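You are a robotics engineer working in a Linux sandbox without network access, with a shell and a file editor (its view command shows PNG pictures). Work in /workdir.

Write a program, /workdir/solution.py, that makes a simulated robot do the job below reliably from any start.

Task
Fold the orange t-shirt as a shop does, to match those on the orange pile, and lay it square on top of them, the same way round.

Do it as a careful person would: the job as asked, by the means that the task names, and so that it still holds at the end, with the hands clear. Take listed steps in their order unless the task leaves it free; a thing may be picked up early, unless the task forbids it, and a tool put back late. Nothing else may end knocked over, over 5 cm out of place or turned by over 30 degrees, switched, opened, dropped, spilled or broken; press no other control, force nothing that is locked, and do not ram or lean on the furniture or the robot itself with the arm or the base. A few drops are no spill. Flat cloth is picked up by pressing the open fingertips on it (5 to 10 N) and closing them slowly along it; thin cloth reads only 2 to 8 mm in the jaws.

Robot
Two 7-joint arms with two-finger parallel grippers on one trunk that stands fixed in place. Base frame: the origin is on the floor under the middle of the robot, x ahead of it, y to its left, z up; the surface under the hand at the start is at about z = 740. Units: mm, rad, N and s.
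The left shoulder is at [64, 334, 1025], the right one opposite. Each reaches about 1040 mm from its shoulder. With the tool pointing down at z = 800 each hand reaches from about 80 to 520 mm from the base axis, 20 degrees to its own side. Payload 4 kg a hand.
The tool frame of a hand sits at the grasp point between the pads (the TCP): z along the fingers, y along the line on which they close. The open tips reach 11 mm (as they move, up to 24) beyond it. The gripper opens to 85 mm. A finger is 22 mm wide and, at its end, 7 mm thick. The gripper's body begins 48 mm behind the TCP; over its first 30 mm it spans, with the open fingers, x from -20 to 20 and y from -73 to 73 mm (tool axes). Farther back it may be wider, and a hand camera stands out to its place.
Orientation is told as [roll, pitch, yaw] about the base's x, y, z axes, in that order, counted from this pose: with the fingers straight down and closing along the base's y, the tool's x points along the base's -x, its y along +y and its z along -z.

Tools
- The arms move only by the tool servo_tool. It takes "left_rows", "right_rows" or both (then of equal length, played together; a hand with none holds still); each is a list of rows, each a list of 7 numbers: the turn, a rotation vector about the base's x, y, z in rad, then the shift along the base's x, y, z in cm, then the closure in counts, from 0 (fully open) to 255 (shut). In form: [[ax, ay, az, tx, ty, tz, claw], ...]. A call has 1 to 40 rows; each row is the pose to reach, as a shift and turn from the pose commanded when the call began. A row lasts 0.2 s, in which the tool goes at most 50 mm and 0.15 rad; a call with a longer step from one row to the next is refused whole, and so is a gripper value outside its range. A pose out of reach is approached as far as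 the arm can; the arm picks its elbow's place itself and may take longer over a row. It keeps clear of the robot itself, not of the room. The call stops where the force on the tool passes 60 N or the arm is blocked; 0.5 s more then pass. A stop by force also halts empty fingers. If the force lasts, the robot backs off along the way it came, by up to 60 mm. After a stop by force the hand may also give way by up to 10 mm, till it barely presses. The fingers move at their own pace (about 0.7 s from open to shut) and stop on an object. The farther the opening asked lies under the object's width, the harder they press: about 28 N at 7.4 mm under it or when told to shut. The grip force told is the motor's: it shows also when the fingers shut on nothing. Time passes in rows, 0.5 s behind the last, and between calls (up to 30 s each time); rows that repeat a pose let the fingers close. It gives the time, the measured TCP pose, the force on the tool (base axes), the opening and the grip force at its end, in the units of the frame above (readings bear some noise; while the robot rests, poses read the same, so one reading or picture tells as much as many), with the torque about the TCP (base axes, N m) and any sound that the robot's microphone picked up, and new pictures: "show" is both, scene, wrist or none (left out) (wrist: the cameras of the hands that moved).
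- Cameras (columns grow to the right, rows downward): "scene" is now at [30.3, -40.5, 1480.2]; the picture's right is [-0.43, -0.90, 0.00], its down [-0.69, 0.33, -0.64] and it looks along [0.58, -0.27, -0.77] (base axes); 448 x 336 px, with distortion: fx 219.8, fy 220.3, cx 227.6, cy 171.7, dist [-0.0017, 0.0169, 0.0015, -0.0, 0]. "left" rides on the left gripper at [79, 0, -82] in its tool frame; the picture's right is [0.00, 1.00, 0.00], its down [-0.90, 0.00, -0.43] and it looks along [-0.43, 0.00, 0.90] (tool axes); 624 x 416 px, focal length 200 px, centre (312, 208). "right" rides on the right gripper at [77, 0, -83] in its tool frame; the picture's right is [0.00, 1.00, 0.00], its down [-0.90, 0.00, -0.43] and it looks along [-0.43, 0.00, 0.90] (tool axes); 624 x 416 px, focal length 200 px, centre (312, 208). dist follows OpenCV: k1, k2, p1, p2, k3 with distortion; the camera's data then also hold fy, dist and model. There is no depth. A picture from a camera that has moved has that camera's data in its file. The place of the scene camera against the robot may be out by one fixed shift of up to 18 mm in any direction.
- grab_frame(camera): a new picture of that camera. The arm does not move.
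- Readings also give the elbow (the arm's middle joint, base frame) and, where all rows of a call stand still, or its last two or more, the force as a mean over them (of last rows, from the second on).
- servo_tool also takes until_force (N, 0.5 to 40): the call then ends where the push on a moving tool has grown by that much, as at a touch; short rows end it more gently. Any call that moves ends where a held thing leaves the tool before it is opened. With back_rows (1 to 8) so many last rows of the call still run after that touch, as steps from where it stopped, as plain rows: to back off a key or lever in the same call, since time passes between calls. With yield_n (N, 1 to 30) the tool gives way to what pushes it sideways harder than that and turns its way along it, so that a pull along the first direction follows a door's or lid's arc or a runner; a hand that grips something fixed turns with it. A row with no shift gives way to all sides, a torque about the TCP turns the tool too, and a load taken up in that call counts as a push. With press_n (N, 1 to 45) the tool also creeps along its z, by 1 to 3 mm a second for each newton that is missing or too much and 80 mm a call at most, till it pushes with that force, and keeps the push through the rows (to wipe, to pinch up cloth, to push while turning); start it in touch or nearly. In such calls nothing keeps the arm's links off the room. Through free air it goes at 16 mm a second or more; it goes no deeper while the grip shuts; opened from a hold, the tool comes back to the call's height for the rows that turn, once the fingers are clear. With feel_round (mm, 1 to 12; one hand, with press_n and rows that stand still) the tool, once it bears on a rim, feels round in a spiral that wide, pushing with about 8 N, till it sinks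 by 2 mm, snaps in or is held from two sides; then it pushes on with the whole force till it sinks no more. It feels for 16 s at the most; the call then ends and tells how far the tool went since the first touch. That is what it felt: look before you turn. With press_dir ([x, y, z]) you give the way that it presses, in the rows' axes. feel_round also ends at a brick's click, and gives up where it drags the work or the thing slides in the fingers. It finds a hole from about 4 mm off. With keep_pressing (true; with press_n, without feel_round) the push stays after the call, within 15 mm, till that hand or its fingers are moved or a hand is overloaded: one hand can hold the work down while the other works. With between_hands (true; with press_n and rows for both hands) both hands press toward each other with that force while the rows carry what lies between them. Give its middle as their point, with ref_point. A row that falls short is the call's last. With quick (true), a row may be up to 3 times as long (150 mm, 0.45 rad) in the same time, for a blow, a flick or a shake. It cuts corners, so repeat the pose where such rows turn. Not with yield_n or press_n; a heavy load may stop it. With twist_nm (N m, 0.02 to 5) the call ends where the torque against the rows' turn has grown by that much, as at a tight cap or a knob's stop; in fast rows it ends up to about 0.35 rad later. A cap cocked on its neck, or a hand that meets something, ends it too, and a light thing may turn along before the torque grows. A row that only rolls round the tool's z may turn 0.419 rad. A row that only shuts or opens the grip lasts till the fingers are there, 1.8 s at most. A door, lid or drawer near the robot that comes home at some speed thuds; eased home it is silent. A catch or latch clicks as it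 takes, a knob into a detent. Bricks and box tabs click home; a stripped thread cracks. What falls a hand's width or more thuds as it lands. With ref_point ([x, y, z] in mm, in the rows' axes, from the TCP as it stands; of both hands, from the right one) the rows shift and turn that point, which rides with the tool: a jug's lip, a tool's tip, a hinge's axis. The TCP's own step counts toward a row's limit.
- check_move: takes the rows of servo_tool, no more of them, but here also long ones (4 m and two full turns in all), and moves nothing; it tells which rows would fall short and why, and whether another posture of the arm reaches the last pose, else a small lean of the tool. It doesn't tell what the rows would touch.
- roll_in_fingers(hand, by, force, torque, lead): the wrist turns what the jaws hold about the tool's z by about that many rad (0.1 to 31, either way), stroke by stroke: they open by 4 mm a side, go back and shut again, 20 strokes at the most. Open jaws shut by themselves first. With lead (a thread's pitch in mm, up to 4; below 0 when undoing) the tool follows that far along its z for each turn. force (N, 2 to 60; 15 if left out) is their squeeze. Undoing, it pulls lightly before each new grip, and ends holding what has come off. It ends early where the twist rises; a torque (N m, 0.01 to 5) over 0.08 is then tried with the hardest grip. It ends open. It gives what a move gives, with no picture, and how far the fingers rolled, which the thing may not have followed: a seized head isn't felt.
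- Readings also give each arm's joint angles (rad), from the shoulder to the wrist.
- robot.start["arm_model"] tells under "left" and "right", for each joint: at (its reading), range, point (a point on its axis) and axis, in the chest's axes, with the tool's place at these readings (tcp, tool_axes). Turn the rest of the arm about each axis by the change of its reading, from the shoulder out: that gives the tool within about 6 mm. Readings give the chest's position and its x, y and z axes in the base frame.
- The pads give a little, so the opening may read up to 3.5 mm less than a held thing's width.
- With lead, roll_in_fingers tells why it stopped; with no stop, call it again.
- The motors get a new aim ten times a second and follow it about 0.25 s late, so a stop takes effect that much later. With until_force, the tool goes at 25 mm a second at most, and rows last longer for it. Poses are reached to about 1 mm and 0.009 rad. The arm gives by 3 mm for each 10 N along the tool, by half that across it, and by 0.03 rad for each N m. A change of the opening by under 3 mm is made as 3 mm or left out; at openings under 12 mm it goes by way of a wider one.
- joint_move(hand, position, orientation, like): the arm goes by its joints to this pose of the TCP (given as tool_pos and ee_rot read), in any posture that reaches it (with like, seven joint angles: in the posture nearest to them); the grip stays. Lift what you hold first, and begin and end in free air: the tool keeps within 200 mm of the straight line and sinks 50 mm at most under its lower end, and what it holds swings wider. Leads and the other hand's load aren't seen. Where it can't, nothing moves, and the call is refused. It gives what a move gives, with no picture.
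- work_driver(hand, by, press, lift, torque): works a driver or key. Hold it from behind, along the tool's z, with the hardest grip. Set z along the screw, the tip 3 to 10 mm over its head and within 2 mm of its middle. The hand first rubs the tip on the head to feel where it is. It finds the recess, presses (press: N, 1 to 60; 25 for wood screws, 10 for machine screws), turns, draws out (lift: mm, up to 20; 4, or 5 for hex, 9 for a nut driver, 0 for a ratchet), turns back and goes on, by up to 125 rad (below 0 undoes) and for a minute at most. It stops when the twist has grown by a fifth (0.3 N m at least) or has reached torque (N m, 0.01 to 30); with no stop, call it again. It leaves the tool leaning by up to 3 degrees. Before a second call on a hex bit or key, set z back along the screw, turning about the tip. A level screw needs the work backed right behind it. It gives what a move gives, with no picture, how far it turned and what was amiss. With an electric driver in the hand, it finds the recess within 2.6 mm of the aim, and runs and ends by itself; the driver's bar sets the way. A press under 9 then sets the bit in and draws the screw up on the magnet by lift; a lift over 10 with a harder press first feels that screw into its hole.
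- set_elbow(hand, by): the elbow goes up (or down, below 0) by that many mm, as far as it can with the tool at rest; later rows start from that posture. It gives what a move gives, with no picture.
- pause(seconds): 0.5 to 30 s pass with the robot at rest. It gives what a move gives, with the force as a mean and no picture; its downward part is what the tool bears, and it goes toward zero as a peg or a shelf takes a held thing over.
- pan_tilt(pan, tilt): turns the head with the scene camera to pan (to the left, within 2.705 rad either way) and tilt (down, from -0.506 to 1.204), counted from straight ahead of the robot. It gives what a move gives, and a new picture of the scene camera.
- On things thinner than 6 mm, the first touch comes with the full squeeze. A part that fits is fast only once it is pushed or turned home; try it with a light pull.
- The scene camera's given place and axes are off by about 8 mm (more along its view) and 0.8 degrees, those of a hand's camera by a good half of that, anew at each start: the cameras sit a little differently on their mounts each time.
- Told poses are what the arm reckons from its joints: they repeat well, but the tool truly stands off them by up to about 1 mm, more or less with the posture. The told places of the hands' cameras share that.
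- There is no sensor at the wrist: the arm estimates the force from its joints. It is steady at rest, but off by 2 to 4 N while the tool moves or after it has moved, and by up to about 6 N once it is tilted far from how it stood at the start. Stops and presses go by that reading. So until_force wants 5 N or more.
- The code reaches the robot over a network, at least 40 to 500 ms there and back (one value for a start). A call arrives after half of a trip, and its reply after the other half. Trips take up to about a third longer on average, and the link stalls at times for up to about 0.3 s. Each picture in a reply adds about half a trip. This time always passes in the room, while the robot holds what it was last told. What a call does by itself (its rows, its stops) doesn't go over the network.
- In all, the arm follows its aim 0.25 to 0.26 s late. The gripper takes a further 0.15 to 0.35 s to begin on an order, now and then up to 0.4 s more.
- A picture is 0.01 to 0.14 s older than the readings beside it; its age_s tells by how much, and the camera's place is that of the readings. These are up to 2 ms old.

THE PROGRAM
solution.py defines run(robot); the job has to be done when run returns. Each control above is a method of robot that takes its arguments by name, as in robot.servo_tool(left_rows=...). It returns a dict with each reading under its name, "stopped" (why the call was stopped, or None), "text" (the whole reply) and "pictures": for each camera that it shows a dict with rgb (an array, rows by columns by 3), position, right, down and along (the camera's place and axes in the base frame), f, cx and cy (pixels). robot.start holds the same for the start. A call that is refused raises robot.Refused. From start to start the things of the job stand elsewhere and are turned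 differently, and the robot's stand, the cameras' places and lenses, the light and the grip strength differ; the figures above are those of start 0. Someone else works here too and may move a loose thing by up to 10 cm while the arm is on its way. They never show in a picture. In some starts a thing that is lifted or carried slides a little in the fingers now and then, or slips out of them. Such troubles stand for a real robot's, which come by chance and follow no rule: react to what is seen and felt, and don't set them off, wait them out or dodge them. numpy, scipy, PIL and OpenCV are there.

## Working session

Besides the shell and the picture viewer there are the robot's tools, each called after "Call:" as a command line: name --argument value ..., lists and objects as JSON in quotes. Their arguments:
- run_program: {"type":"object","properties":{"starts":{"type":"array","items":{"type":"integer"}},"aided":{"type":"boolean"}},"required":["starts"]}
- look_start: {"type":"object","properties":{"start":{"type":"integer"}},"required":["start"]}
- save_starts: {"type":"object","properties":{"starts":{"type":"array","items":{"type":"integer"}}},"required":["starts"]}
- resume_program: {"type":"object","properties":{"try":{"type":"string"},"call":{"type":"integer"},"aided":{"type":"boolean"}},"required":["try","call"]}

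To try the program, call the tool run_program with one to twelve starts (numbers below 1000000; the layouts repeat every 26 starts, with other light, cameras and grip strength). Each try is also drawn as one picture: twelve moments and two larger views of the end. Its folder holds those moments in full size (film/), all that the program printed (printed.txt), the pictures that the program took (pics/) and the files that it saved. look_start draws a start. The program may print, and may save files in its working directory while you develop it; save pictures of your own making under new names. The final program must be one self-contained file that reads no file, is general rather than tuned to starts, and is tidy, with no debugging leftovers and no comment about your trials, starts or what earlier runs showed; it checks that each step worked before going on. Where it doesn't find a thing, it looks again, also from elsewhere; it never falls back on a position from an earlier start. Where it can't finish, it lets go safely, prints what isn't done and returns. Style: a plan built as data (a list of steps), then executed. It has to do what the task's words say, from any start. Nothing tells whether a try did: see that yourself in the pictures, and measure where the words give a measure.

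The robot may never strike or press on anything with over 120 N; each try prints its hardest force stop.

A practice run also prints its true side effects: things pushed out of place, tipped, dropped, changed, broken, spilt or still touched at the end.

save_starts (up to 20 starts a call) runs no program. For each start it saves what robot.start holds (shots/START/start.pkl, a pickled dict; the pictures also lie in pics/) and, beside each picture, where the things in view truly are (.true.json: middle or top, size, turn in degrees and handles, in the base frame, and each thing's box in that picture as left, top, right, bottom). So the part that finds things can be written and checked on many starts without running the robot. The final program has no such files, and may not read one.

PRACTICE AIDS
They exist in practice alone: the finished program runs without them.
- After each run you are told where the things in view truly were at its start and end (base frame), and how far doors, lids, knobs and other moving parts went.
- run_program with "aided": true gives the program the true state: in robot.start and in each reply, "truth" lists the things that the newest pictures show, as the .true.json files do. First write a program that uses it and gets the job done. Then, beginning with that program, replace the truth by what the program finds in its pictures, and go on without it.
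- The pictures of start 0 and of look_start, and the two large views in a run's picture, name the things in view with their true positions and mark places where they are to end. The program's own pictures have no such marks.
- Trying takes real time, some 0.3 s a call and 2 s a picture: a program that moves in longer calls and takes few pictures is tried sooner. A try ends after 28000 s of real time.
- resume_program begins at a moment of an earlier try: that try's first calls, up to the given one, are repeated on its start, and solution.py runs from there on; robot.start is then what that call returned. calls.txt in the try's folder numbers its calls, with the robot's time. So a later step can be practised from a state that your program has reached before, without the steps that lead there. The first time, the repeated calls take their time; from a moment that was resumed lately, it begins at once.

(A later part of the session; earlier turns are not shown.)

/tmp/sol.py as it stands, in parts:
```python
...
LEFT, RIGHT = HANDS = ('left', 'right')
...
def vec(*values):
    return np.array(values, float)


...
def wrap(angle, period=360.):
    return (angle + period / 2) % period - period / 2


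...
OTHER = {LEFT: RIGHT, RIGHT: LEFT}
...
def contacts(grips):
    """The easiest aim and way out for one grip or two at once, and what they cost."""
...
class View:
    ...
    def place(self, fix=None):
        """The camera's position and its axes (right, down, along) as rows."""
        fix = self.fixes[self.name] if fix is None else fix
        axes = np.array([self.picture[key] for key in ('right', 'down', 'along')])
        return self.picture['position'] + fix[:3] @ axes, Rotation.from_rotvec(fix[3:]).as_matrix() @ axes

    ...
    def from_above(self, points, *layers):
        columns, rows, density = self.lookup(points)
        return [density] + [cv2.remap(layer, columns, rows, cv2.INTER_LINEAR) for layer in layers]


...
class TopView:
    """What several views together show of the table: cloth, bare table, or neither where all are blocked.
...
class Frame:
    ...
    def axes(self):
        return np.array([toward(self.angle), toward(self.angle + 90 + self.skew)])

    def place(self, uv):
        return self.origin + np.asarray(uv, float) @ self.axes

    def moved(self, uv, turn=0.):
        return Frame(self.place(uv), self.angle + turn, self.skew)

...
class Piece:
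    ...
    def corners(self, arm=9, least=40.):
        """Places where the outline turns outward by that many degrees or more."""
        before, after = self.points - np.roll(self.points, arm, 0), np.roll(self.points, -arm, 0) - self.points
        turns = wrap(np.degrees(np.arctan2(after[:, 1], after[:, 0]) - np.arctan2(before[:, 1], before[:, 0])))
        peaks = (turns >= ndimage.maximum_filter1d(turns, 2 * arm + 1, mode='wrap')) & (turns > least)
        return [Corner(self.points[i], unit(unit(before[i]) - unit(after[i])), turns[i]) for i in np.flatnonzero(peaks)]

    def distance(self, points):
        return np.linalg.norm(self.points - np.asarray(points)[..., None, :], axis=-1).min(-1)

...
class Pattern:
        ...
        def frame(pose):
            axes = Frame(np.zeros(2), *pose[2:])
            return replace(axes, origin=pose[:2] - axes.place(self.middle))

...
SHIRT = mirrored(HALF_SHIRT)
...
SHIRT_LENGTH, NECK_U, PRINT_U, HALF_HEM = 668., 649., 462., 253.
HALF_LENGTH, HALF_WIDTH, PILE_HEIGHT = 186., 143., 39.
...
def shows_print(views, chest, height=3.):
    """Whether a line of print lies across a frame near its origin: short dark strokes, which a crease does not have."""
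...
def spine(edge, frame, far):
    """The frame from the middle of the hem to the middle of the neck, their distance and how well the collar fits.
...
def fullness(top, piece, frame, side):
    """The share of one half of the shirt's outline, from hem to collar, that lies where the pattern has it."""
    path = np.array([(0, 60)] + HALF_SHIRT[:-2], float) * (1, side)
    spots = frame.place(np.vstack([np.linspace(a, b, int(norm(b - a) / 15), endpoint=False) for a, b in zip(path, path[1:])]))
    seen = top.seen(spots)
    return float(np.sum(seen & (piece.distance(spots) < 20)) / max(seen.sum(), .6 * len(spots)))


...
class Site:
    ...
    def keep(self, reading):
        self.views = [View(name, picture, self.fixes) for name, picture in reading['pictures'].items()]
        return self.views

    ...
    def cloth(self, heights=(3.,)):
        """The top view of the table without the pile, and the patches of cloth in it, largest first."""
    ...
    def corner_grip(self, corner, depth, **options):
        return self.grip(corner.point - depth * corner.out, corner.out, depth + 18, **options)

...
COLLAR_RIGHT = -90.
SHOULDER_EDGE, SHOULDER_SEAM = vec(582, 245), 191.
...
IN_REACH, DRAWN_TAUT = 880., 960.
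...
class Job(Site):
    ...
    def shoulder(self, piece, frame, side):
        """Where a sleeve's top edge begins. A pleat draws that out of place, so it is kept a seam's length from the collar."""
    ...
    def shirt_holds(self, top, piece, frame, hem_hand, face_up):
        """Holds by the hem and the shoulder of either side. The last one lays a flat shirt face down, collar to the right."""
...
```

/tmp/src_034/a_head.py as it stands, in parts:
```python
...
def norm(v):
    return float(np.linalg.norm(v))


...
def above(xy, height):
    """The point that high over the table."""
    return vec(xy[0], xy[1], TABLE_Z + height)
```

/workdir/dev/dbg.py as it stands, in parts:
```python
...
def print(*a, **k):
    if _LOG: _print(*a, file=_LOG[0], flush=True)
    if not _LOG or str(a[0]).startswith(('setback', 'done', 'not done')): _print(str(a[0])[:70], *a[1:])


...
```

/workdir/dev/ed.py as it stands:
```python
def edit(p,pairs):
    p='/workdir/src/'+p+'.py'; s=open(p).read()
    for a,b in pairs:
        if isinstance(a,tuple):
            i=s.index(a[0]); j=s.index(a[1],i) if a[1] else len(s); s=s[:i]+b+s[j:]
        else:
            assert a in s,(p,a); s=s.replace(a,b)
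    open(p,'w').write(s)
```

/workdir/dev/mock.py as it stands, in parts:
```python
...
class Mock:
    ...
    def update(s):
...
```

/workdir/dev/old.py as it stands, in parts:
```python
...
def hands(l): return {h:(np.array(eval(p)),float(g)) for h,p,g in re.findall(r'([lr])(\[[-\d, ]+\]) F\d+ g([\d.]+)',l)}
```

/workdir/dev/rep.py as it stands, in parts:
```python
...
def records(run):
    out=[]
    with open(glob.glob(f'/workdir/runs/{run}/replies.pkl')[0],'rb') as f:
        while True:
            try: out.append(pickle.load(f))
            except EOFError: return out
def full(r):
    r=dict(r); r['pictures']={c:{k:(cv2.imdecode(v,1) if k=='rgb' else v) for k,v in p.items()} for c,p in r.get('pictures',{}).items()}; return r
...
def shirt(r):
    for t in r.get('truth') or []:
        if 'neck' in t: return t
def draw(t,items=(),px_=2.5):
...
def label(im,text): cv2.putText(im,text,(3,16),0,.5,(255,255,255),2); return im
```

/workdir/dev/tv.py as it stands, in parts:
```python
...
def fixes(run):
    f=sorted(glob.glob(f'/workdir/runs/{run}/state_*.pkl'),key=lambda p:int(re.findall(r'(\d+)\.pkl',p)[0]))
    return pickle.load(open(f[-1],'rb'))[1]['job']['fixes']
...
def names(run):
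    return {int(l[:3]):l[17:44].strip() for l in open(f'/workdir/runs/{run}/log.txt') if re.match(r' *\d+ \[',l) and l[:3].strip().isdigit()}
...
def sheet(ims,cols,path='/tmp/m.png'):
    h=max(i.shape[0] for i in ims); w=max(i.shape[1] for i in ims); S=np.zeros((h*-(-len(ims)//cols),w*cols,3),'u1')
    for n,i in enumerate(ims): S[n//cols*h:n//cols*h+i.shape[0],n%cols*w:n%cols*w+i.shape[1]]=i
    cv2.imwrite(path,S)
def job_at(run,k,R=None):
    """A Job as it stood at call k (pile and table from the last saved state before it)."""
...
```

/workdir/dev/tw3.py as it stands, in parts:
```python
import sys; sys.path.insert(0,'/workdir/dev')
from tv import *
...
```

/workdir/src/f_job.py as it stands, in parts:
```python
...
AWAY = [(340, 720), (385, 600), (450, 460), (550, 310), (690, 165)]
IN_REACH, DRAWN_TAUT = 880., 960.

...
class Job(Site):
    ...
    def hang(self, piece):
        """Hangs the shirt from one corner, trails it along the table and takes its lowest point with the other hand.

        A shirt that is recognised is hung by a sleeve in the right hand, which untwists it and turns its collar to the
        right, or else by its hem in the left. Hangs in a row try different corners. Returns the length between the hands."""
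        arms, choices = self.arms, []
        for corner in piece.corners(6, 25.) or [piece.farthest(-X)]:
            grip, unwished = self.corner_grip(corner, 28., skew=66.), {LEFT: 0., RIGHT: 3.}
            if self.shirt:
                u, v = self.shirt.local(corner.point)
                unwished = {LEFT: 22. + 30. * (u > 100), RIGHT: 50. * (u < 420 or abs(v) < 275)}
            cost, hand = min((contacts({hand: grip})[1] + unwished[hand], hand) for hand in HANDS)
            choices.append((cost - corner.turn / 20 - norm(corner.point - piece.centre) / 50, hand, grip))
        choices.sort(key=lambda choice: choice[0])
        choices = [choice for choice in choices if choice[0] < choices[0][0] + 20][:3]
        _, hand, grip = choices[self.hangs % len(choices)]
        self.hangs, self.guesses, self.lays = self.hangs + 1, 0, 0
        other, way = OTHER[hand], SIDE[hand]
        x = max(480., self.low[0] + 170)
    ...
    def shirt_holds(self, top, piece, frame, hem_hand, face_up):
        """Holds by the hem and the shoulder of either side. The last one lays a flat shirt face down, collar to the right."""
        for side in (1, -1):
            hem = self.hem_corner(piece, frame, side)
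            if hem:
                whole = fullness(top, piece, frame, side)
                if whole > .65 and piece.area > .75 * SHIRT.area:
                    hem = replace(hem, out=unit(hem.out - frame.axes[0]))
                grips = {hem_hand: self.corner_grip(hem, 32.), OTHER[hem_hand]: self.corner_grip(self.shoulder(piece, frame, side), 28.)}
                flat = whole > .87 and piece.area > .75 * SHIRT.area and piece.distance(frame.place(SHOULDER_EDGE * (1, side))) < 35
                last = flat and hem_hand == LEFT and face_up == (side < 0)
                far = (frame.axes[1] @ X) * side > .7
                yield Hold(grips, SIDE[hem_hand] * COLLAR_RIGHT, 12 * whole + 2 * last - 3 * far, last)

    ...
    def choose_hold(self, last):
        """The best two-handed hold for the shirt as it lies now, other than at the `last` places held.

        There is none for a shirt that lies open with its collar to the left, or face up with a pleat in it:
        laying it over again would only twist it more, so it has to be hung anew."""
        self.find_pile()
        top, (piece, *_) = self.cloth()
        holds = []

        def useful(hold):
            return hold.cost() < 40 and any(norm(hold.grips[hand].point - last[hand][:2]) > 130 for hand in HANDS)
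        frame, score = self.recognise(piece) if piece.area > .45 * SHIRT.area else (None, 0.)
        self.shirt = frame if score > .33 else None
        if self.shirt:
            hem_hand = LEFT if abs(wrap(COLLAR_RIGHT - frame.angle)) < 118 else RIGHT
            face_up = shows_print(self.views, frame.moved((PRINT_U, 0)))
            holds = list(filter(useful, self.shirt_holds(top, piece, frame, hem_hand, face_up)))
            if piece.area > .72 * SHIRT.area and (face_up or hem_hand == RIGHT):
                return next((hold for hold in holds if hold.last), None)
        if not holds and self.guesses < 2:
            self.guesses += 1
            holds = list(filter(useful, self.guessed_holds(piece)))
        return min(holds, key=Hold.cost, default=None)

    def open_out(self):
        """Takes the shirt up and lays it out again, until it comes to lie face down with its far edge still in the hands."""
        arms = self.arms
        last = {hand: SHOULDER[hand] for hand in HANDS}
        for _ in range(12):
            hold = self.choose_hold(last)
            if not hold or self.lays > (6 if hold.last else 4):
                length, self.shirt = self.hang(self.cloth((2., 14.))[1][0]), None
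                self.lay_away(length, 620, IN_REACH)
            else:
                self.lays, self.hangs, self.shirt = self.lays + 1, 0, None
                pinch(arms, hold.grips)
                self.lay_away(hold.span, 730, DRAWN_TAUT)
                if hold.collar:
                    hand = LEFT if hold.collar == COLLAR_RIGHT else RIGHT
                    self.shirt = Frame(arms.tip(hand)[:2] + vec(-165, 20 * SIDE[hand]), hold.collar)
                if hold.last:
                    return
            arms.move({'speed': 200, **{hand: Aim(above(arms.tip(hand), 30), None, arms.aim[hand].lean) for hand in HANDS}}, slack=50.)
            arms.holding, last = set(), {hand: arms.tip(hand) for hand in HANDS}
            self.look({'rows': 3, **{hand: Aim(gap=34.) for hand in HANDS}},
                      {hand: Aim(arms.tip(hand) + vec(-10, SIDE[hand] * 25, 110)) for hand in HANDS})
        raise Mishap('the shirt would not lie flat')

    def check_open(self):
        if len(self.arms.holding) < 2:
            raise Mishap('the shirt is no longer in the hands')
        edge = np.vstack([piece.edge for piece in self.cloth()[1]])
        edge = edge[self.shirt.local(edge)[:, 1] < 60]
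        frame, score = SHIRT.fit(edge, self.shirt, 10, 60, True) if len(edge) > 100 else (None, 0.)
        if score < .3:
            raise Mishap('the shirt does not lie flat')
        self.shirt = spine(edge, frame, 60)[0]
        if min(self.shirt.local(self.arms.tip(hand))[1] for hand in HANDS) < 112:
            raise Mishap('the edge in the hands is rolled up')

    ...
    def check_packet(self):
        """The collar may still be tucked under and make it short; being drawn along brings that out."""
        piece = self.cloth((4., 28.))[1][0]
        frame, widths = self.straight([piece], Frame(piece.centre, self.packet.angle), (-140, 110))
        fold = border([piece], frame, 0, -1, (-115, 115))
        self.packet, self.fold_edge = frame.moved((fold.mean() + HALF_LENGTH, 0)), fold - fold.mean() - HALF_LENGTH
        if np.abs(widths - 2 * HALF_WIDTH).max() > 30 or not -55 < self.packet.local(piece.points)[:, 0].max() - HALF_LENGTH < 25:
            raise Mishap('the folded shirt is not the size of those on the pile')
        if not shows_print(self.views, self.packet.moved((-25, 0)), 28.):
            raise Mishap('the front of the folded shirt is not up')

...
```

```bash
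cd /workdir; cat > /tmp/e1.py <<'EOF'
import sys; sys.path.insert(0,'/workdir/dev')
from ed import edit
edit('f_job',[
("IN_REACH, DRAWN_TAUT = 880., 960.","IN_REACH, DRAWN_TAUT = 880., 925."),
("""        A shirt that is recognised is hung by a sleeve in the right hand, which untwists it and turns its collar to the
        right, or else by its hem in the left. Hangs in a row try different corners. Returns the length between the hands.\"\"\"
        arms, choices = self.arms, []
""","""        A shirt that is recognised is hung by its hem in the left hand, which turns its collar to the right, or by a sleeve
        in the right, which also untwists it. Hangs in a row try different corners. Returns the length between the hands.\"\"\"
        arms, choices, twisted = self.arms, [], self.lays > 2
"""),
("unwished = {LEFT: 22. + 30. * (u > 100), RIGHT: 50. * (u < 420 or abs(v) < 275)}",
 "unwished = {LEFT: 22. * twisted + 30. * (u > 100), RIGHT: 22. * (not twisted) + 50. * (u < 420 or abs(v) < 275)}"),
(("                whole = fullness(top, piece, frame, side)\n","                last = flat and"),
"""                whole, grip = fullness(top, piece, frame, side), self.corner_grip(hem, 32.)
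                spread = piece.area > .75 * SHIRT.area
                if spread and whole > .65:
                    grip = self.grip(hem.point + vec(14, -30 * side) @ frame.axes, side * frame.axes[1], 48., skew=22.)
                grips = {hem_hand: grip, OTHER[hem_hand]: self.corner_grip(self.shoulder(piece, frame, side), 28.)}
                flat = spread and whole > .8 and piece.distance(frame.place(SHOULDER_EDGE * (1, side))) < 35
"""),
("""        There is none for a shirt that lies open with its collar to the left, or face up with a pleat in it:
        laying it over again would only twist it more, so it has to be hung anew.\"\"\"""",
"""        There is none for a shirt that lies open with its collar away from the right: that has to be hung anew.\"\"\""""),
(("            face_up = shows_print(self.views, frame.moved((PRINT_U, 0)))\n            holds","        if not holds and self.guesses"),
"""            if piece.area > .6 * SHIRT.area and abs(wrap(COLLAR_RIGHT - frame.angle)) > 65:
                return None
            face_up = shows_print(self.views, frame.moved((PRINT_U, 0)))
            holds = list(filter(useful, self.shirt_holds(top, piece, frame, hem_hand, face_up)))
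"""),
("for _ in range(12):\n            hold","for _ in range(9):\n            hold"),
("if not hold or self.lays > (6 if hold.last else 4):","if not hold or self.lays > (5 if hold.last else 2):"),
("        self.shirt = spine(edge, frame, 60)[0]\n","        self.shirt = spine(edge, frame, 60)[0] if collar_shows(edge, frame, 60) else frame\n"),
("if np.abs(widths - 2 * HALF_WIDTH).max() > 30 or not -55","if np.abs(widths + 6 - 2 * HALF_WIDTH).max() > 36 or not -55"),
])
EOF
python /tmp/e1.py; cat dev/dbg.py | head -80; ls runs | tr '\n' ' '
```

```text
# ---- development logging
import pickle as _pk, sys as _sys, time as _time, os as _os
_T0 = _time.time()
_print, _LOG = print, []


def print(*a, **k):
    if _LOG: _print(*a, file=_LOG[0], flush=True)
    if not _LOG or str(a[0]).startswith(('setback', 'done', 'not done')): _print(str(a[0])[:70], *a[1:])


_RESUME = None
_STOP = None
_UNTIL = None


def _where():
    f, names = _sys._getframe(2), []
    while f:
        names.append(f.f_code.co_name)
        f = f.f_back
    skip = ('play', 'move', 'succeeds', 'execute', 'run', '<module>', 'call', '_logged', '_run', 'inner', 'keep')
    return '/'.join([n for n in names if n not in skip][:2][::-1])


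class _Log:
    def __init__(self, robot, first=0):
        self._robot, self.Refused, self.start, self.count = robot, robot.Refused, robot.start, first
        self._file = open('replies.pkl', 'wb') if not hasattr(type(robot), 'offline') else None
        if self._file: _LOG.append(open('log.txt', 'w'))
        self._save('start', {}, robot.start, True)

    def _save(self, name, kw, r, rgb=False):
        if self._file:
            r = dict(r)
            r['pictures'] = {c: {k: (cv2.imencode('.png', v)[1] if k == 'rgb' else v) for k, v in p.items()} for c, p in (r.get('pictures') or {}).items()}
            _pk.dump((self.count, name, kw, r), self._file); self._file.flush()

    def __getattr__(self, name):
        def call(**kw):
            if _UNTIL and self._file and _time.time() > (_UNTIL[0] if abs(_time.time() - _UNTIL[0]) < 30000 else _T0 + _UNTIL[1]): raise _Done
            self.count += 1
            try:
                r = getattr(self._robot, name)(**kw)
            except self.Refused as e:
                print('  REFUSED', self.count, name, _where(), e)
                self._save(name, kw, {'refused': str(e)})
                raise
            self._save(name, kw, r)
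            hands = [h for h in HANDS if h + '_rows' in kw or kw.get('hand') == h]
            print('%3d [%4.0f|%5.1f] %-26s' % (self.count, _time.time() - _T0, r['time'], _where()[-26:]), name[:9] if name != 'servo_tool' else '',
                  *['%s%s F%.0f g%.1f' % (h[0], np.round(r[h + '_tool_pos']).astype(int).tolist(), norm(r[h + '_force']), r[h + '_finger_gap']) for h in hands],
                  ('STOP ' + str(r['stopped'])[:90]) if r['stopped'] else '', 'pic' if r.get('pictures') else '')
            for line in r['text'].split('\n'):
                if 'out of reach' in line: print('      SHORT', line[:200])
            for t in r.get('truth') or []:
                if 'neck' in t and r.get('pictures') and not t.get('name', '').startswith('folded'):
                    print('      T', np.array(t['own_corners']).astype(int).tolist(), 'neck', np.array(t['neck']).astype(int).tolist(), 'open', t['lies_open'], 'top', t['top_z'])
            return r
        return call


def _fmt(v):
    if isinstance(v, Frame): return 'Fr(%.0f,%.0f,%.1f)' % (*v.origin, v.angle)
    if isinstance(v, (float, np.floating)): return '%.3g' % v
    if isinstance(v, np.ndarray): return str(np.round(v).astype(int).tolist())
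    if isinstance(v, Hold): return 'Hold(collar %s merit %.0f last=%s span %.0f %s)' % (v.collar, v.merit, bool(v.last), v.span, [h[0] + _fmt(g.point) for h, g in v.grips.items()])
    if isinstance(v, Piece): return 'Piece(%.2f %s)' % (v.area / SHIRT.area, _fmt(v.centre))
    if isinstance(v, (tuple, list)): return '(' + ' '.join(map(_fmt, v)) + ')'
    return str(v)


def _trace(owner, name):
    f = getattr(owner, name) if owner else globals()[name]
    def inner(*a, **k):
        r = f(*a, **k)
        print('      .', name, _fmt(r), _fmt(a[0].pile) if name == 'find_pile' else '')
        return r
002_start1 004_start7 005_start16 005_start21 005_start7 006_start21 007_start21 008_start21 009_start21 010_start21 011_start21 012_start21 013_start21 014_start21 015_start21 016_start21 017_start21 018_start21 019_start21 020_start21 021_start21 022_start21 023_start21 024_start0 024_start12 024_start13 024_start17 024_start19 024_start20 024_start21 024_start3 024_start4 024_start6 024_start7 024_start8 025_start21 026_start0 026_start12 026_start13 026_start17 026_start19 026_start20 026_start21 026_start3 026_start4 026_start6 026_start7 026_start8 027_start0 027_start12 027_start13 027_start17 027_start19 027_start20 027_start21 027_start3 027_start4 027_start6 027_start7 027_start8 028_start1 028_start11 028_start14 028_start15 028_start2 028_start25 028_start29 028_start30 028_start43 028_start46 028_start5 028_start9 029_start10 029_start18 029_start22 029_start23 029_start24 029_start26 029_start33 029_start34 029_start38 029_start39 029_start42 029_start45 030_start104 030_start105 030_start106 030_start107 030_start108 030_start109 030_start110 030_start111 030_start112 030_start113 030_start114 030_start115 031_start116 031_start117 031_start118 031_start119 031_start120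 031_start121 031_start123 031_start124 031_start125 031_start126 031_start127 031_start129 032_start129 033_start129 034_start105 034_start108 034_start110 034_start114 034_start115 034_start118 034_start119 034_start121 034_start123 034_start124 034_start129 034_start29 035_start0 035_start1 035_start10 035_start12 035_start13 035_start15 035_start19 035_start2 035_start25 035_start5 035_start7 035_start9 
```

```bash
cd /workdir; cat dev/seq.py; cat dev/rep.py | head -70; grep -n "time" src/b_arms.py | head
```

```text
"""seq.py runs: the sequence of holds in each run."""
import sys,re
for run in sys.argv[1:]:
    out=[];f=[];p='';hand=None;last=0
    for l in open(f'/workdir/runs/{run}/log.txt'):
        w=l.split()
        if re.match(r' *\d+ \[',l):
            last=int(w[0])
            if 'hang/pinch' in l and hand is None:
                mm=re.search(r' ([lr])\[',l[20:]); hand=mm.group(1) if mm else None
        elif 'shows_print' in l: p='P' if w[2]=='True' else '-'
        elif 'fullness' in l: f.append(float(w[2]))
        elif 'choose_hold' in l:
            c='N' if w[2]=='None' else w[3].replace('.0','')
            out.append(f"[{p}{'%.0f'%(100*max(f)) if f else ''}>{c}{'!' if 'last=True' in l else ''}]"); f=[];p=''
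        elif '. hang' in l: out.append(f'H{hand}#{last}'); hand=None
        elif '== step 4' in l: out.append('OK'); f=[];p=''
        elif 'setback' in l: out.append('X'); f=[];p='';hand=None
        elif l.startswith('done'): out.append('DONE')
    print(run.replace('start',''),' '.join(out))
"""Offline replay of a recorded run."""
import sys,pickle,glob,cv2,numpy as np,importlib.util,os,io,contextlib
sys.path.insert(0,'/workdir/dev')
from mont import mont
def records(run):
    out=[]
    with open(glob.glob(f'/workdir/runs/{run}/replies.pkl')[0],'rb') as f:
        while True:
            try: out.append(pickle.load(f))
            except EOFError: return out
def full(r):
    r=dict(r); r['pictures']={c:{k:(cv2.imdecode(v,1) if k=='rgb' else v) for k,v in p.items()} for c,p in r.get('pictures',{}).items()}; return r
def module(path):
    sp=importlib.util.spec_from_file_location('sol',path); m=importlib.util.module_from_spec(sp); sys.modules['sol']=m; sp.loader.exec_module(m); return m
class Refused(Exception): pass
class End(BaseException): pass
class Replay:
    Refused=Refused; offline=True
    def __init__(s,run): s.R=records(run); s.i=0; s.start=full(s.R[0][3])
    def __getattr__(s,name):
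        def call(**kw):
            s.i+=1
            if s.i>=len(s.R) or s.R[s.i][1]!=name: raise End
            r=s.R[s.i][3]
            if 'refused' in r: raise Refused(r['refused'])
            return full(r)
        return call
def shirt(r):
    for t in r.get('truth') or []:
        if 'neck' in t: return t
def draw(t,items=(),px_=2.5):
    num=0;den=1e-6
    for v in t.views:
        w,rgb,c,tb=v.from_above(t.grid,v.rgb,v.cloth,v.table); w=(w*(c+tb+.01*(rgb.sum(-1)>0)))**2; num=num+rgb*w[...,None]; den=den+w
    im=(num/(den[...,None]+1e-12))[:,:,::-1].astype('u1').copy()
    def px(p): return np.round((np.atleast_2d(p)[:,:2]-t.low)/px_)[:,::-1].astype(np.int32)
    for kind,p,col in items:
        if kind=='poly': cv2.polylines(im,[px(p)],True,col,1)
        if kind=='dots':
            for q in px(p): im[np.clip(q[1],0,im.shape[0]-1),np.clip(q[0],0,im.shape[1]-1)]=col
        if kind=='ring':
            for q in px(p): cv2.circle(im,tuple(map(int,q)),3,col,1)
    return im[::-1,::-1].copy()
def label(im,text): cv2.putText(im,text,(3,16),0,.5,(255,255,255),2); return im
```

```bash
cd /workdir; cat > /tmp/e2.py <<'EOF'
import sys; sys.path.insert(0,'/workdir/dev')
from ed import edit
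edit('f_job',[("        self.shirt = spine(edge, frame, 60)[0] if collar_shows(edge, frame, 60) else frame\n",
"        self.shirt = frame\n        with suppress(Mishap):\n            self.shirt = spine(edge, frame, 60)[0]\n")])
EOF
python /tmp/e2.py; sed -n 1,30p src/a_head.py
cat > dev/first.py <<'EOF'
"""first.py runs: the heap as first seen, the corners, the first pinch and the truth."""
import sys; sys.path.insert(0,'/workdir/dev')
from tv import *
def first(run):
    R=records(run); N=names(run); k0=min(k for k,n in N.items() if 'hang' in n)
    k=max(x[0] for x in R if x[0]<k0 and x[3].get('pictures'))
    j=job_at(run,k0,R) if False else None
    return R,k,k0
if __name__=='__main__':
    ims=[]
    for run in sys.argv[1:]:
        R,k,k0=first(run); j=job_at(run,k,R); j.fixes.update(fixes(run))
        st=sorted((int(re.findall(r'(\d+)\.pkl',p)[0]),p) for p in glob.glob(f'/workdir/runs/{run}/state_*.pkl'))
        kk=min(n for n,p in st if n>=k); j=job_at(run,kk,R); j.keep(full([x for x in R if x[0]==k][0][3]))
        t,ps=j.cloth((2.,14.)); p=ps[0]; T=shirt([x for x in R if x[0]==k][0][3])
        low=p.centre-(250,250); tt=m.TopView(j.views,low,low+500,(8.,))
        g=[x[3] for x in R if k0<=x[0]<k0+8 and x[1]=='servo_tool' and 'refused' not in x[3] and min(x[3]['left_finger_gap'],x[3]['right_finger_gap'])<12]
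        items=[('dots',p.points,(255,0,0))]+[('ring',c.point,(0,0,0)) for c in p.corners(6,25.)]
        if T: items+=[('ring',np.array(T['own_corners'])[:2],(255,255,0)),('ring',np.array(T['own_corners'])[2:],(0,255,255)),('ring',np.array(T['neck']),(255,0,255))]
        if g: items+=[('ring',np.array(g[0][h+'_tool_pos']),(255,255,255)) for h in('left','right') if g[0][h+'_finger_gap']<12]
        ims.append(label(cv2.resize(draw(tt,items),None,fx=1.3,fy=1.3),run[:3]+' '+run[9:]+' %.2f'%(p.area/m.SHIRT.area)))
    sheet(ims,6)
EOF
OMP_NUM_THREADS=1 python dev/first.py 034_start{105,108,110,114,115,118,119,121,123,124,129,29} 035_start{0,1,10,12,13,15,19,2,25,5,7,9}
```

```text
"""Shakes out a crumpled t-shirt, folds it shop style and lays it on the pile of folded ones.

Lengths are in mm and angles in degrees, in the base frame, unless a name says otherwise.
"""
import itertools
import math
import re
from dataclasses import dataclass, replace
from typing import Callable

import cv2
import numpy as np
from scipy import ndimage, optimize, stats
from scipy.spatial.transform import Rotation

LEFT, RIGHT = HANDS = ('left', 'right')
X, Y = np.eye(2)
UP = np.array([0., 0., 1.])
TABLE_Z = 740.


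class Mishap(Exception):
    """A step did not do what it should; the hands let go and the job is taken up again."""


def vec(*values):
    return np.array(values, float)


def norm(v):
```

View /tmp/m.png

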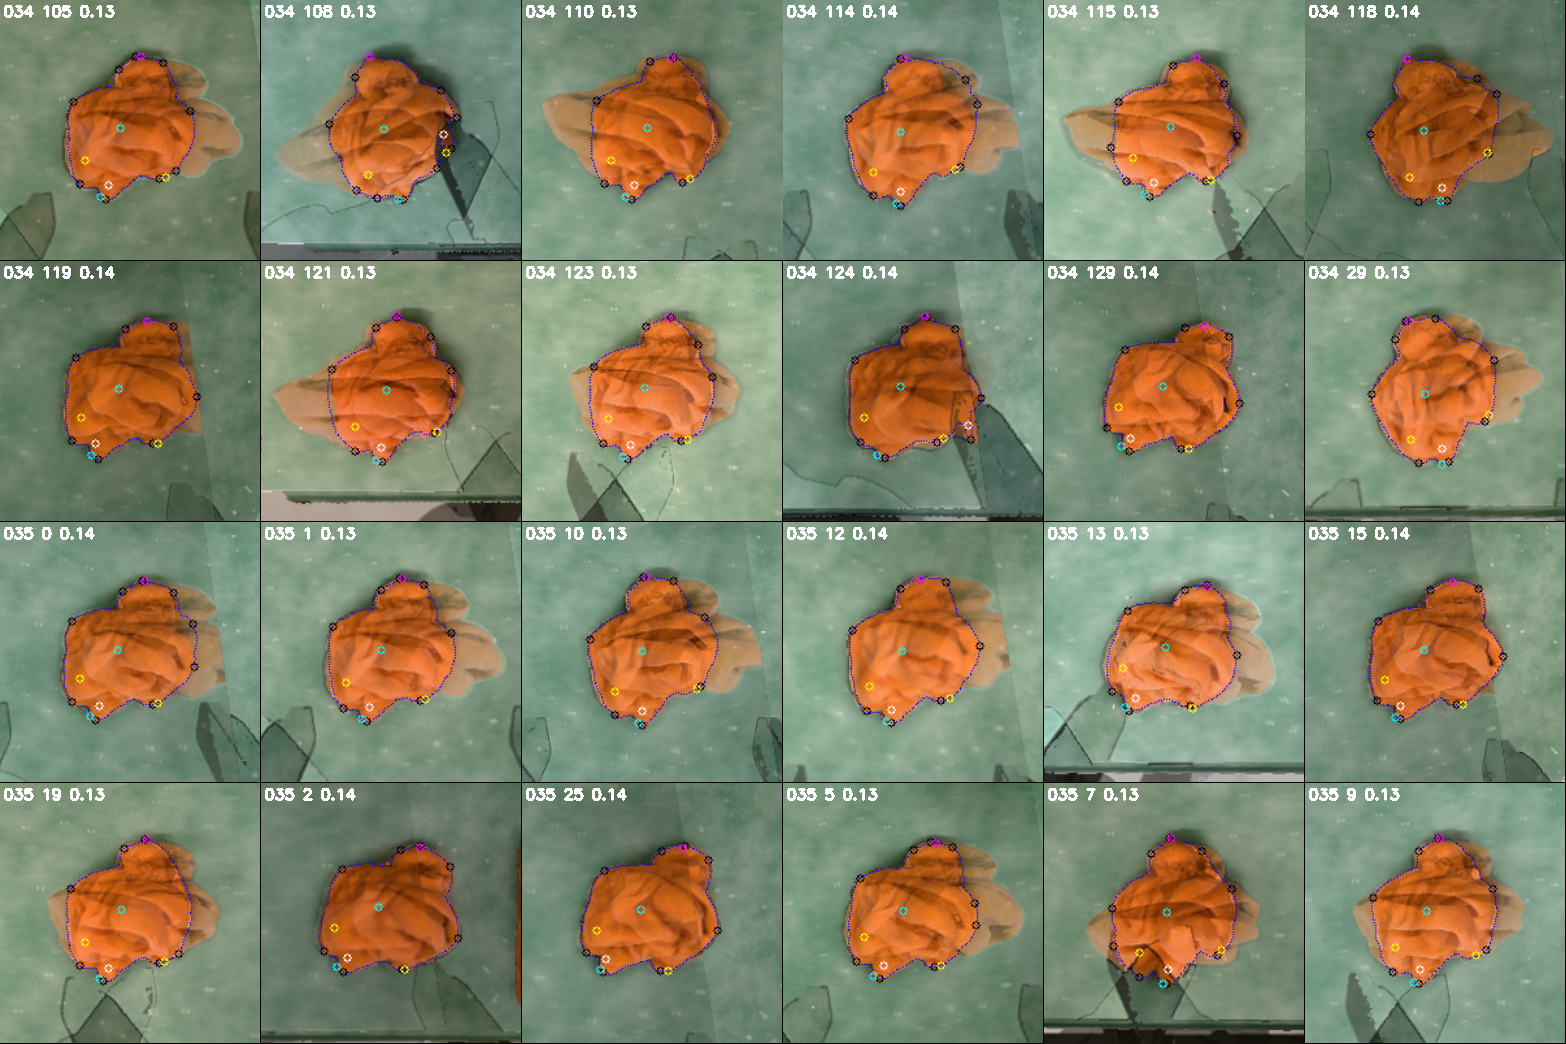

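```bash
cd /workdir; sed -i 's/^from dataclasses import dataclass, replace/from contextlib import suppress\nfrom dataclasses import dataclass, replace/' src/a_head.py
cat > dev/first2.py <<'EOF'
import sys; sys.path.insert(0,'/workdir/dev')
from first import *
for run in sys.argv[1:]:
    try:
        R,k,k0=first(run)
        st=sorted((int(re.findall(r'(\d+)\.pkl',p)[0]),p) for p in glob.glob(f'/workdir/runs/{run}/state_*.pkl'))
        kk=min(n for n,p in st if n>=k); j=job_at(run,kk,R); j.keep(full([x for x in R if x[0]==k][0][3]))
    except Exception as e: print(run,'skip',repr(e)[:50]); continue
    t,ps=j.cloth((2.,14.)); p=ps[0]; T=shirt([x for x in R if x[0]==k][0][3])
    rows=[]
    for c in p.corners(6,25.):
        grip=j.corner_grip(c,28.,skew=66.)
        cost,hand=min((m.contacts({h:grip})[1]+(3. if h=='right' else 0.),h) for h in m.HANDS)
        spot=m.above(c.point-10*c.out,2.)[None,None]
        n=sum(float(v.from_above(spot,v.cloth)[1][0,0])>.5 for v in j.views)
        d=np.linalg.norm(np.array(T['own_corners'])[2:,:2]-c.point,axis=1).min() if T else -1
        rows.append((cost-c.turn/20-m.norm(c.point-p.centre)/50,hand[0],n,d,(c.point-p.centre)[0]))
    rows.sort()
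    print(run[:3],run[9:],' | '.join('%.1f %s n%d d%.0f x%.0f'%r for r in rows[:3]))
EOF
(OMP_NUM_THREADS=1 python dev/first2.py $(cd runs; ls -d 034_* 035_* 029_*) > /tmp/a.txt &  OMP_NUM_THREADS=1 python dev/first2.py $(cd runs; ls -d 028_* 030_* 031_*) > /tmp/b.txt; wait); cat /tmp/a.txt /tmp/b.txt
```

```text
029 10 -6.6 l n3 d83 x-142 | -5.0 l n3 d49 x-127 | -4.9 l n3 d227 x142
029 18 -6.3 l n3 d83 x-136 | -4.9 l n3 d50 x-113 | -4.7 l n3 d225 x141
029 22 -9.0 l n1 d75 x-104 | -6.1 l n3 d83 x-129 | -4.9 l n3 d51 x-103
029 23 -6.8 l n3 d81 x-146 | -5.4 l n3 d227 x138 | -5.1 l n3 d46 x-132
029 24 -6.5 l n3 d83 x-123 | -5.4 l n2 d46 x-92 | -4.9 l n3 d225 x134
029 26 -6.4 l n3 d83 x-130 | -4.7 l n3 d43 x-95 | -4.4 l n3 d110 x54
029 33 -6.4 l n1 d81 x-137 | -5.6 l n3 d228 x144 | -5.5 l n1 d48 x-123
029 34 -6.4 l n3 d83 x-138 | -5.9 l n2 d7 x-78 | -4.8 l n3 d47 x-124
029 38 -6.7 l n3 d85 x-139 | -5.0 l n3 d45 x-111 | -4.1 l n3 d14 x-95
029 39 -6.6 l n3 d84 x-115 | -4.8 l n3 d230 x127 | -4.6 l n3 d49 x-77
029 42 -6.7 l n3 d86 x-115 | -5.0 l n2 d228 x108 | -4.8 l n3 d47 x-70
029 45 -6.7 l n3 d85 x-133 | -4.9 l n3 d45 x-101 | -4.7 l n3 d231 x138
034 105 -6.7 l n3 d84 x-135 | -4.7 l n3 d45 x-105 | -4.7 l n3 d222 x139
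034 108 -8.6 l n1 d12 x-37 | -6.0 l n2 d83 x-134 | -5.7 l n1 d69 x22
034 110 -6.8 l n3 d85 x-135 | -5.3 l n3 d47 x-104 | -5.0 l n3 d18 x-102
034 114 -6.8 l n3 d83 x-147 | -5.0 l n3 d45 x-128 | -4.8 l n3 d224 x135
034 115 -6.9 l n3 d83 x-129 | -5.0 l n3 d226 x136 | -4.8 l n3 d47 x-99
034 118 -6.5 l n3 d86 x-138 | -5.9 l n3 d227 x135 | -4.9 l n3 d51 x-139
034 119 -6.5 l n3 d85 x-132 | -4.4 l n3 d47 x-97 | -3.8 l n3 d118 x63
034 121 -6.9 l n3 d85 x-138 | -4.9 l n3 d48 x-118 | -4.8 l n3 d225 x141
034 123 -6.7 l n3 d84 x-132 | -5.0 l n3 d229 x139 | -5.0 l n3 d47 x-102
034 124 -7.3 r n1 d51 x-95 | -5.8 l n3 d87 x-131 | -4.0 l n3 d48 x-101
034 129 -6.4 l n3 d87 x-118 | -4.3 l n3 d45 x-73 | -4.0 l n3 d15 x-113
034 29 -6.5 l n3 d84 x-138 | -5.1 l n3 d227 x132 | -5.1 l n3 d48 x-140
035 0 -7.0 l n3 d84 x-132 | -4.9 l n3 d45 x-96 | -4.2 l n3 d112 x58
035 1 -6.4 l n3 d84 x-135 | -4.8 l n3 d49 x-109 | -4.6 l n3 d225 x140
035 10 -6.6 l n3 d83 x-142 | -4.9 l n3 d45 x-122 | -4.9 l n3 d225 x141
035 12 -6.6 l n3 d84 x-138 | -5.0 l n3 d49 x-116 | -4.2 l n3 d112 x41
035 13 -6.4 l n3 d83 x-114 | -4.7 l n3 d228 x126 | -4.4 l n3 d49 x-78
035 15 -6.6 l n3 d82 x-131 | -4.4 l n3 d44 x-96 | -3.9 l n3 d114 x59
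035 19 -6.7 l n3 d83 x-133 | -4.9 l n3 d47 x-102 | -4.9 l n3 d193 x122
035 2 -6.7 l n3 d86 x-116 | -4.6 l n3 d49 x-75 | -4.1 l n3 d115 x83
035 25 -6.3 l n3 d81 x-115 | -4.3 l n3 d47 x-77 | -3.9 l n3 d15 x-113
035 5 -6.8 l n3 d85 x-128 | -4.9 l n3 d48 x-94 | -4.6 l n3 d11 x-105
035 7 -6.3 l n1 d81 x-136 | -5.4 l n3 d226 x144 | -5.2 l n1 d48 x-122
035 9 -6.7 l n3 d84 x-139 | -5.1 l n3 d228 x144 | -4.9 l n3 d47 x-116
028 1 -6.4 l n3 d84 x-134 | -4.7 l n3 d225 x140 | -4.7 l n3 d45 x-104
028 11 -6.7 l n3 d84 x-130 | -4.9 l n3 d228 x137 | -4.9 l n3 d48 x-102
028 14 -6.4 l n3 d84 x-137 | -5.8 l n3 d226 x134 | -4.8 l n3 d50 x-139
028 15 -6.5 l n3 d83 x-131 | -4.3 l n3 d44 x-96 | -3.9 l n3 d114 x58
028 2 -6.6 l n3 d86 x-116 | -4.6 l n3 d42 x-65 | -3.9 l n3 d112 x80
028 25 -6.2 l n3 d82 x-116 | -4.2 l n3 d44 x-71 | -4.0 l n3 d15 x-114
028 29 -6.6 l n3 d81 x-141 | -5.1 l n3 d225 x130 | -5.0 l n3 d46 x-139
028 30 -7.6 l n1 d12 x-54 | -6.1 l n2 d83 x-134 | -5.8 l n1 d73 x24
028 43 -6.9 l n3 d87 x-138 | -5.2 l n3 d53 x-120 | -4.7 l n3 d223 x141
028 46 -6.0 l n3 d82 x-128 | -5.0 r n1 d66 x-92 | -4.2 l n3 d114 x60
028 5 -6.6 l n3 d82 x-127 | -4.9 l n3 d48 x-94 | -4.6 l n3 d14 x-105
028 9 -6.8 l n3 d87 x-138 | -5.1 l n3 d227 x143 | -4.9 l n3 d20 x-73
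030 104 -6.7 l n3 d-1 x-133 | -4.9 l n3 d-1 x-100 | -4.2 l n3 d-1 x59
030 105 -6.6 l n3 d-1 x-135 | -4.9 l n3 d-1 x-107 | -4.5 l n3 d-1 x139
030 106 -6.8 l n3 d-1 x-115 | -4.8 l n3 d-1 x-74 | -3.8 l n3 d-1 x82
030 107 -6.7 l n3 d-1 x-141 | -5.3 l n3 d-1 x-141 | -4.9 l n3 d-1 x-59
030 108 -8.3 l n1 d-1 x-32 | -6.2 l n2 d-1 x-134 | -5.5 l n3 d-1 x138
030 109 -6.8 l n3 d-1 x-127 | -5.0 l n3 d-1 x-89 | -4.4 l n3 d-1 x-105
030 110 -6.9 l n3 d-1 x-135 | -5.2 l n3 d-1 x-106 | -5.0 l n3 d-1 x-100
030 111 -6.5 l n1 d-1 x-137 | -5.5 l n3 d-1 x146 | -5.0 l n3 d-1 x115
030 112 -6.4 l n3 d-1 x-138 | -4.9 l n3 d-1 x-83 | -4.8 l n3 d-1 x-121
030 113 -6.6 l n3 d-1 x-136 | -5.0 l n3 d-1 x142 | -5.0 l n3 d-1 x-71
030 114 -6.6 l n3 d-1 x-145 | -5.1 l n3 d-1 x-132 | -4.9 l n3 d-1 x134
030 115 -6.8 l n3 d-1 x-130 | -5.0 l n3 d-1 x-102 | -4.9 l n3 d-1 x136
031 116 -6.7 l n3 d-1 x-139 | -5.3 l n3 d-1 x-116 | -4.3 l n3 d-1 x-96
031 117 -6.6 l n3 d-1 x-115 | -5.5 l n2 d-1 x106 | -4.7 l n2 d-1 x-73
031 118 -6.6 l n3 d-1 x-142 | -5.8 l n3 d-1 x134 | -4.8 l n3 d-1 x-138
031 119 -6.6 l n3 d-1 x-133 | -4.3 l n3 d-1 x-97 | -3.8 l n3 d-1 x-105
031 120 -6.2 l n2 d-1 x-112 | -4.9 l n3 d-1 x122 | -4.5 l n3 d-1 x-71
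031 121 -6.9 l n3 d-1 x-138 | -5.0 l n3 d-1 x-120 | -4.8 l n3 d-1 x141
031 123 -6.6 l n3 d-1 x-132 | -5.0 l n3 d-1 x140 | -4.9 l n3 d-1 x-104
031 124 -7.2 r n1 d-1 x-95 | -6.0 l n3 d-1 x-131 | -4.1 l n3 d-1 x-100
031 125 -6.5 l n3 d-1 x-142 | -5.1 l n3 d-1 x138 | -5.1 l n2 d-1 x-130
031 126 -7.6 l n1 d-1 x-103 | -6.2 l n3 d-1 x-129 | -4.7 l n3 d-1 x-93
031 127 -6.6 l n3 d-1 x-142 | -5.6 l n3 d-1 x139 | -5.0 l n2 d-1 x84
031 129 -6.2 l n3 d-1 x-116 | -4.2 l n3 d-1 x-73 | -4.1 l n3 d-1 x-113
```

```bash
cd /workdir; cat > /tmp/h.py <<'EOF'
import sys; sys.path.insert(0,'/workdir/dev')
from first import *
for run in sys.argv[1:]:
    R,k,k0=first(run)
    st=sorted((int(re.findall(r'(\d+)\.pkl',p)[0]),p) for p in glob.glob(f'/workdir/runs/{run}/state_*.pkl'))
    kk=min(n for n,p in st if n>=k); j=job_at(run,kk,R); r=[x for x in R if x[0]==k][0][3]; j.keep(full(r))
    p=j.cloth((2.,14.))[1][0]
    print(int(run[9:])%26, 'heap',p.centre.round(), 'l',round(r['left_tool_pos'][1]),'r',round(r['right_tool_pos'][1]),'mid',round(j.middle),'pile',j.pile.origin.round(), 't',r['time'])
EOF
OMP_NUM_THREADS=1 python /tmp/h.py $(cd runs; ls -d 030_* 031_*) 029_start24 029_start18 | sort -n; grep -n "def move" -A62 src/b_arms.py
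```

```text
0 heap [ 547. -284.] l 336 r -225 mid 56 pile [ 463. -762.] t 25.9
1 heap [ 539. -139.] l 380 r -180 mid 100 pile [ 467. -660.] t 23.4
2 heap [ 519. -374.] l 336 r -224 mid 56 pile [ 516. -762.] t 25.5
3 heap [ 611. -128.] l 380 r -179 mid 100 pile [ 610. -611.] t 24.2
4 heap [413. 578.] l 682 r 121 mid 403 pile [ 417. -124.] t 49.7
5 heap [ 594. -158.] l 379 r -181 mid 100 pile [ 514. -661.] t 24.2
6 heap [646. 401.] l 537 r -23 mid 257 pile [ 565. -270.] t 46.0
7 heap [443.  67.] l 380 r -181 mid 100 pile [ 464. -459.] t 19.7
8 heap [486. 359.] l 476 r -83 mid 198 pile [ 415. -329.] t 42.9
9 heap [535.  36.] l 380 r -180 mid 100 pile [ 465. -457.] t 21.2
10 heap [ 556. -184.] l 381 r -180 mid 100 pile [ 468. -659.] t 25.5
11 heap [521. 439.] l 536 r -22 mid 258 pile [ 468. -269.] t 46.9
12 heap [ 650. -218.] l 379 r -179 mid 100 pile [ 561. -712.] t 23.3
13 heap [504. -94.] l 380 r -181 mid 100 pile [ 513. -514.] t 20.2
14 heap [ 476. -252.] l 336 r -223 mid 56 pile [ 416. -763.] t 24.1
15 heap [ 602. -375.] l 286 r -274 mid 6 pile [ 515. -810.] t 27.4
16 heap [528. -17.] l 380 r -180 mid 100 pile [ 463. -459.] t 21.1
17 heap [485. 508.] l 583 r 21 mid 302 pile [ 514. -225.] t 52.1
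18 heap [ 480. -330.] l 336 r -223 mid 56 pile [ 422. -761.] t 25.2
19 heap [551. 117.] l 446 r -114 mid 166 pile [ 464. -361.] t 22.6
20 heap [ 417. -487.] l 186 r -374 mid -94 pile [ 413. -914.] t 26.4
21 heap [514.  14.] l 396 r -165 mid 116 pile [ 515. -411.] t 19.9
22 heap [ 415. -414.] l 289 r -272 mid 8 pile [ 417. -811.] t 26.1
23 heap [ 489. -193.] l 380 r -180 mid 100 pile [ 465. -712.] t 24.0
24 heap [ 395. -306.] l 380 r -181 mid 100 pile [ 424. -713.] t 27.0
25 heap [ 655. -341.] l 336 r -223 mid 56 pile [ 561. -763.] t 24.6
255:    def move(self, *legs, slack=22., **options):
256-        """Plays the legs. Raises Mishap where a hand ends short of its place, is stopped or loses the cloth."""
257-        if self.cramped(self.tip(RIGHT)[1]):
258-            self.settle()
259-        rows, setbacks = self.plan(legs), 0
260-        goals = {hand: aims[-1] for hand, aims in rows.items()}
261-        while True:
262-            count, size = len(next(iter(rows.values()))), self.safe_rows(rows)
263-            done = self.play({hand: aims[:size] for hand, aims in rows.items()},
264-                             {name: value for name, value in options.items() if name != 'show' or count <= size})
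265-            if done == count or self.reading['stopped'] or setbacks > 4:
266-                break
267-            rows = {hand: aims[done:] for hand, aims in rows.items()}
268-            self.settle()
269-            if done < min(count, size):
270-                setbacks += 1
271-                rows = self.plan([{'ramp': True, 'speed': 250, **{hand: aims[::-3][::-1] for hand, aims in rows.items()}}])
272-        if 'until_force' not in options:
273-            for hand, goal in goals.items():
274-                if norm(self.tip(hand) - goal.tip) > slack or abs(self.gap(hand) - goal.gap) > 25:
275-                    raise Mishap(self.reading['stopped'] or f'the {hand} hand fell short of its place')
276-        return self.reading
277-
278-    def play(self, rows, options):
279-        """Makes one servo call and returns how many of its rows were played."""
280-        call = dict(options)
281-        for hand, aims in rows.items():
282-            poses = [self.pose(aim) for aim in [self.aim[hand]] + aims]
283-            call[hand + '_rows'] = [
284-                [*Rotation.from_matrix(r @ poses[0][1].T).as_rotvec().tolist(), *((p - poses[0][0]) / 10).tolist(),
285-                 int(np.clip(round(255 * (1 - aim.gap / OPEN)), 0, 255))] for (p, r), aim in zip(poses[1:], aims)]
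286-            if any(norm(q - p) > 49 or Rotation.from_matrix(s @ r.T).magnitude() > 0.147
287-                   for (p, r), (q, s) in zip(poses, poses[1:])):
288-                call['quick'] = True
289-        self.reading = self.robot.servo_tool(**call)
290-        cut = [int(row) for row in re.findall(r'out of reach[^\n]*?row (\d+)', self.reading['text'])]
291-        done = min(cut + [len(aims) for aims in rows.values()])
292-        for hand, aims in rows.items():
293-            self.aim[hand] = replace(aims[done - 1], firm=True)
294-            if self.reading['stopped']:
295-                self.adopt(hand, SHUT if self.gap(hand) < 12 else self.gap(hand))
296-            elif cut or self.miss(hand) > 14:
297-                self.adopt(hand, self.aim[hand].gap)
298-        lost = [hand for hand in self.holding if self.aim[hand].gap == SHUT and self.gap(hand) < .6]
299-        if lost:
300-            self.holding -= set(lost)
301-            raise Mishap(f'the {lost[0]} hand has no cloth in it')
302-        return done
```

```bash
cd /workdir; for r in 032_start129 033_start129 031_start116 031_start124 031_start121 031_start129 030_start108 030_start110 034_start108 034_start29 023_start21; do echo -n "$r: "; grep -E '^ *[0-9]+ \[' runs/$r/log.txt | sed -n '1p;$p' | cut -c1-18 | tr '\n' ' '; echo; done; sed -n 80,140p dev/dbg.py
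```

```text
032_start129:  43 [ 960|156.2] t  43 [ 960|156.2] t 
033_start129:  43 [  58|156.2] t  49 [ 213|177.1] d 
031_start116:   1 [   4|  1.8] _  88 [2701|287.1] l 
031_start124:   1 [   4|  1.7] _  94 [2833|320.9] l 
031_start121:   1 [   3|  1.8] _ 193 [4356|598.0] l 
031_start129:   1 [   3|  1.9] _ 180 [5523|639.0] o 
030_start108:   1 [   3|  1.6] _ 202 [5531|631.0] o 
030_start110:   1 [   3|  1.5] _ 198 [5524|626.9] f 
034_start108:   1 [   3|  1.6] _ 158 [5270|512.5] l 
034_start29:   1 [   4|  1.6] _ 121 [5294|446.2] h 
023_start21: 
        return r
    setattr(owner, name, inner) if owner else globals().__setitem__(name, inner)


for _o, _n in ((Pattern, 'fit'), (None, 'shows_print'), (None, 'spine'), (None, 'fullness'), (None, 'neckline'), (Job, 'choose_hold'), (Job, 'hang'), (Site, 'find_pile'), (Job, 'straight'), (None, 'border'), (None, 'find_collar'), (Job, 'overhang')):
    _trace(_o, _n)


def _state(job):
    d = {k: v for k, v in job.__dict__.items() if k not in ('robot', 'arms', 'views')}
    def plain(v):
        if isinstance(v, (Frame, Aim, Piece)): return ('@', type(v).__name__, plain(v.__dict__))
        if isinstance(v, dict): return {k: plain(x) for k, x in v.items()}
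        return v
    return plain({'job': d, 'aim': job.arms.aim, 'holding': job.arms.holding})


def _restore(job, state):
    def rich(v):
        if isinstance(v, tuple) and len(v) == 3 and isinstance(v[0], str) and v[0] == '@':
            o = object.__new__(globals()[v[1]]); o.__dict__.update(rich(v[2])); return o
        if isinstance(v, dict): return {k: rich(x) for k, x in v.items()}
        return v
    s = rich(state); job.__dict__.update(s['job']); job.arms.aim = s['aim']; job.arms.holding = s['holding']


class _Done(BaseException): pass


def _wrap_step(i, step):
    do = step.do
    def inner(job):
        print('== step', i, step.goal, 'after call', job.robot.count)
        if _STOP is not None and i >= _STOP: raise _Done
        if job.robot._file: _pk.dump((i, _state(job)), open('state_%d.pkl' % job.robot.count, 'wb'))
        do(job)
    step.do = inner


for _i, _s in enumerate(PLAN): _wrap_step(_i, _s)
_execute = execute


def execute(job, index=0):
    if _RESUME:
        import base64, zlib
        index, state = _pk.loads(zlib.decompress(base64.b64decode(_RESUME[1])))
        _restore(job, state)
        if job.robot.start.get('pictures'): job.keep(job.robot.start)
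    try:
        return _execute(job, index)
    finally:
        if job.robot._file: _pk.dump((99, _state(job)), open('state_%d.pkl' % job.robot.count, 'wb'))


_run = run


def run(robot):
    try:
        _run(_Log(robot, _RESUME[0] if _RESUME else 0))grep: runs/023_start21/log.txt: No such file or directory
```

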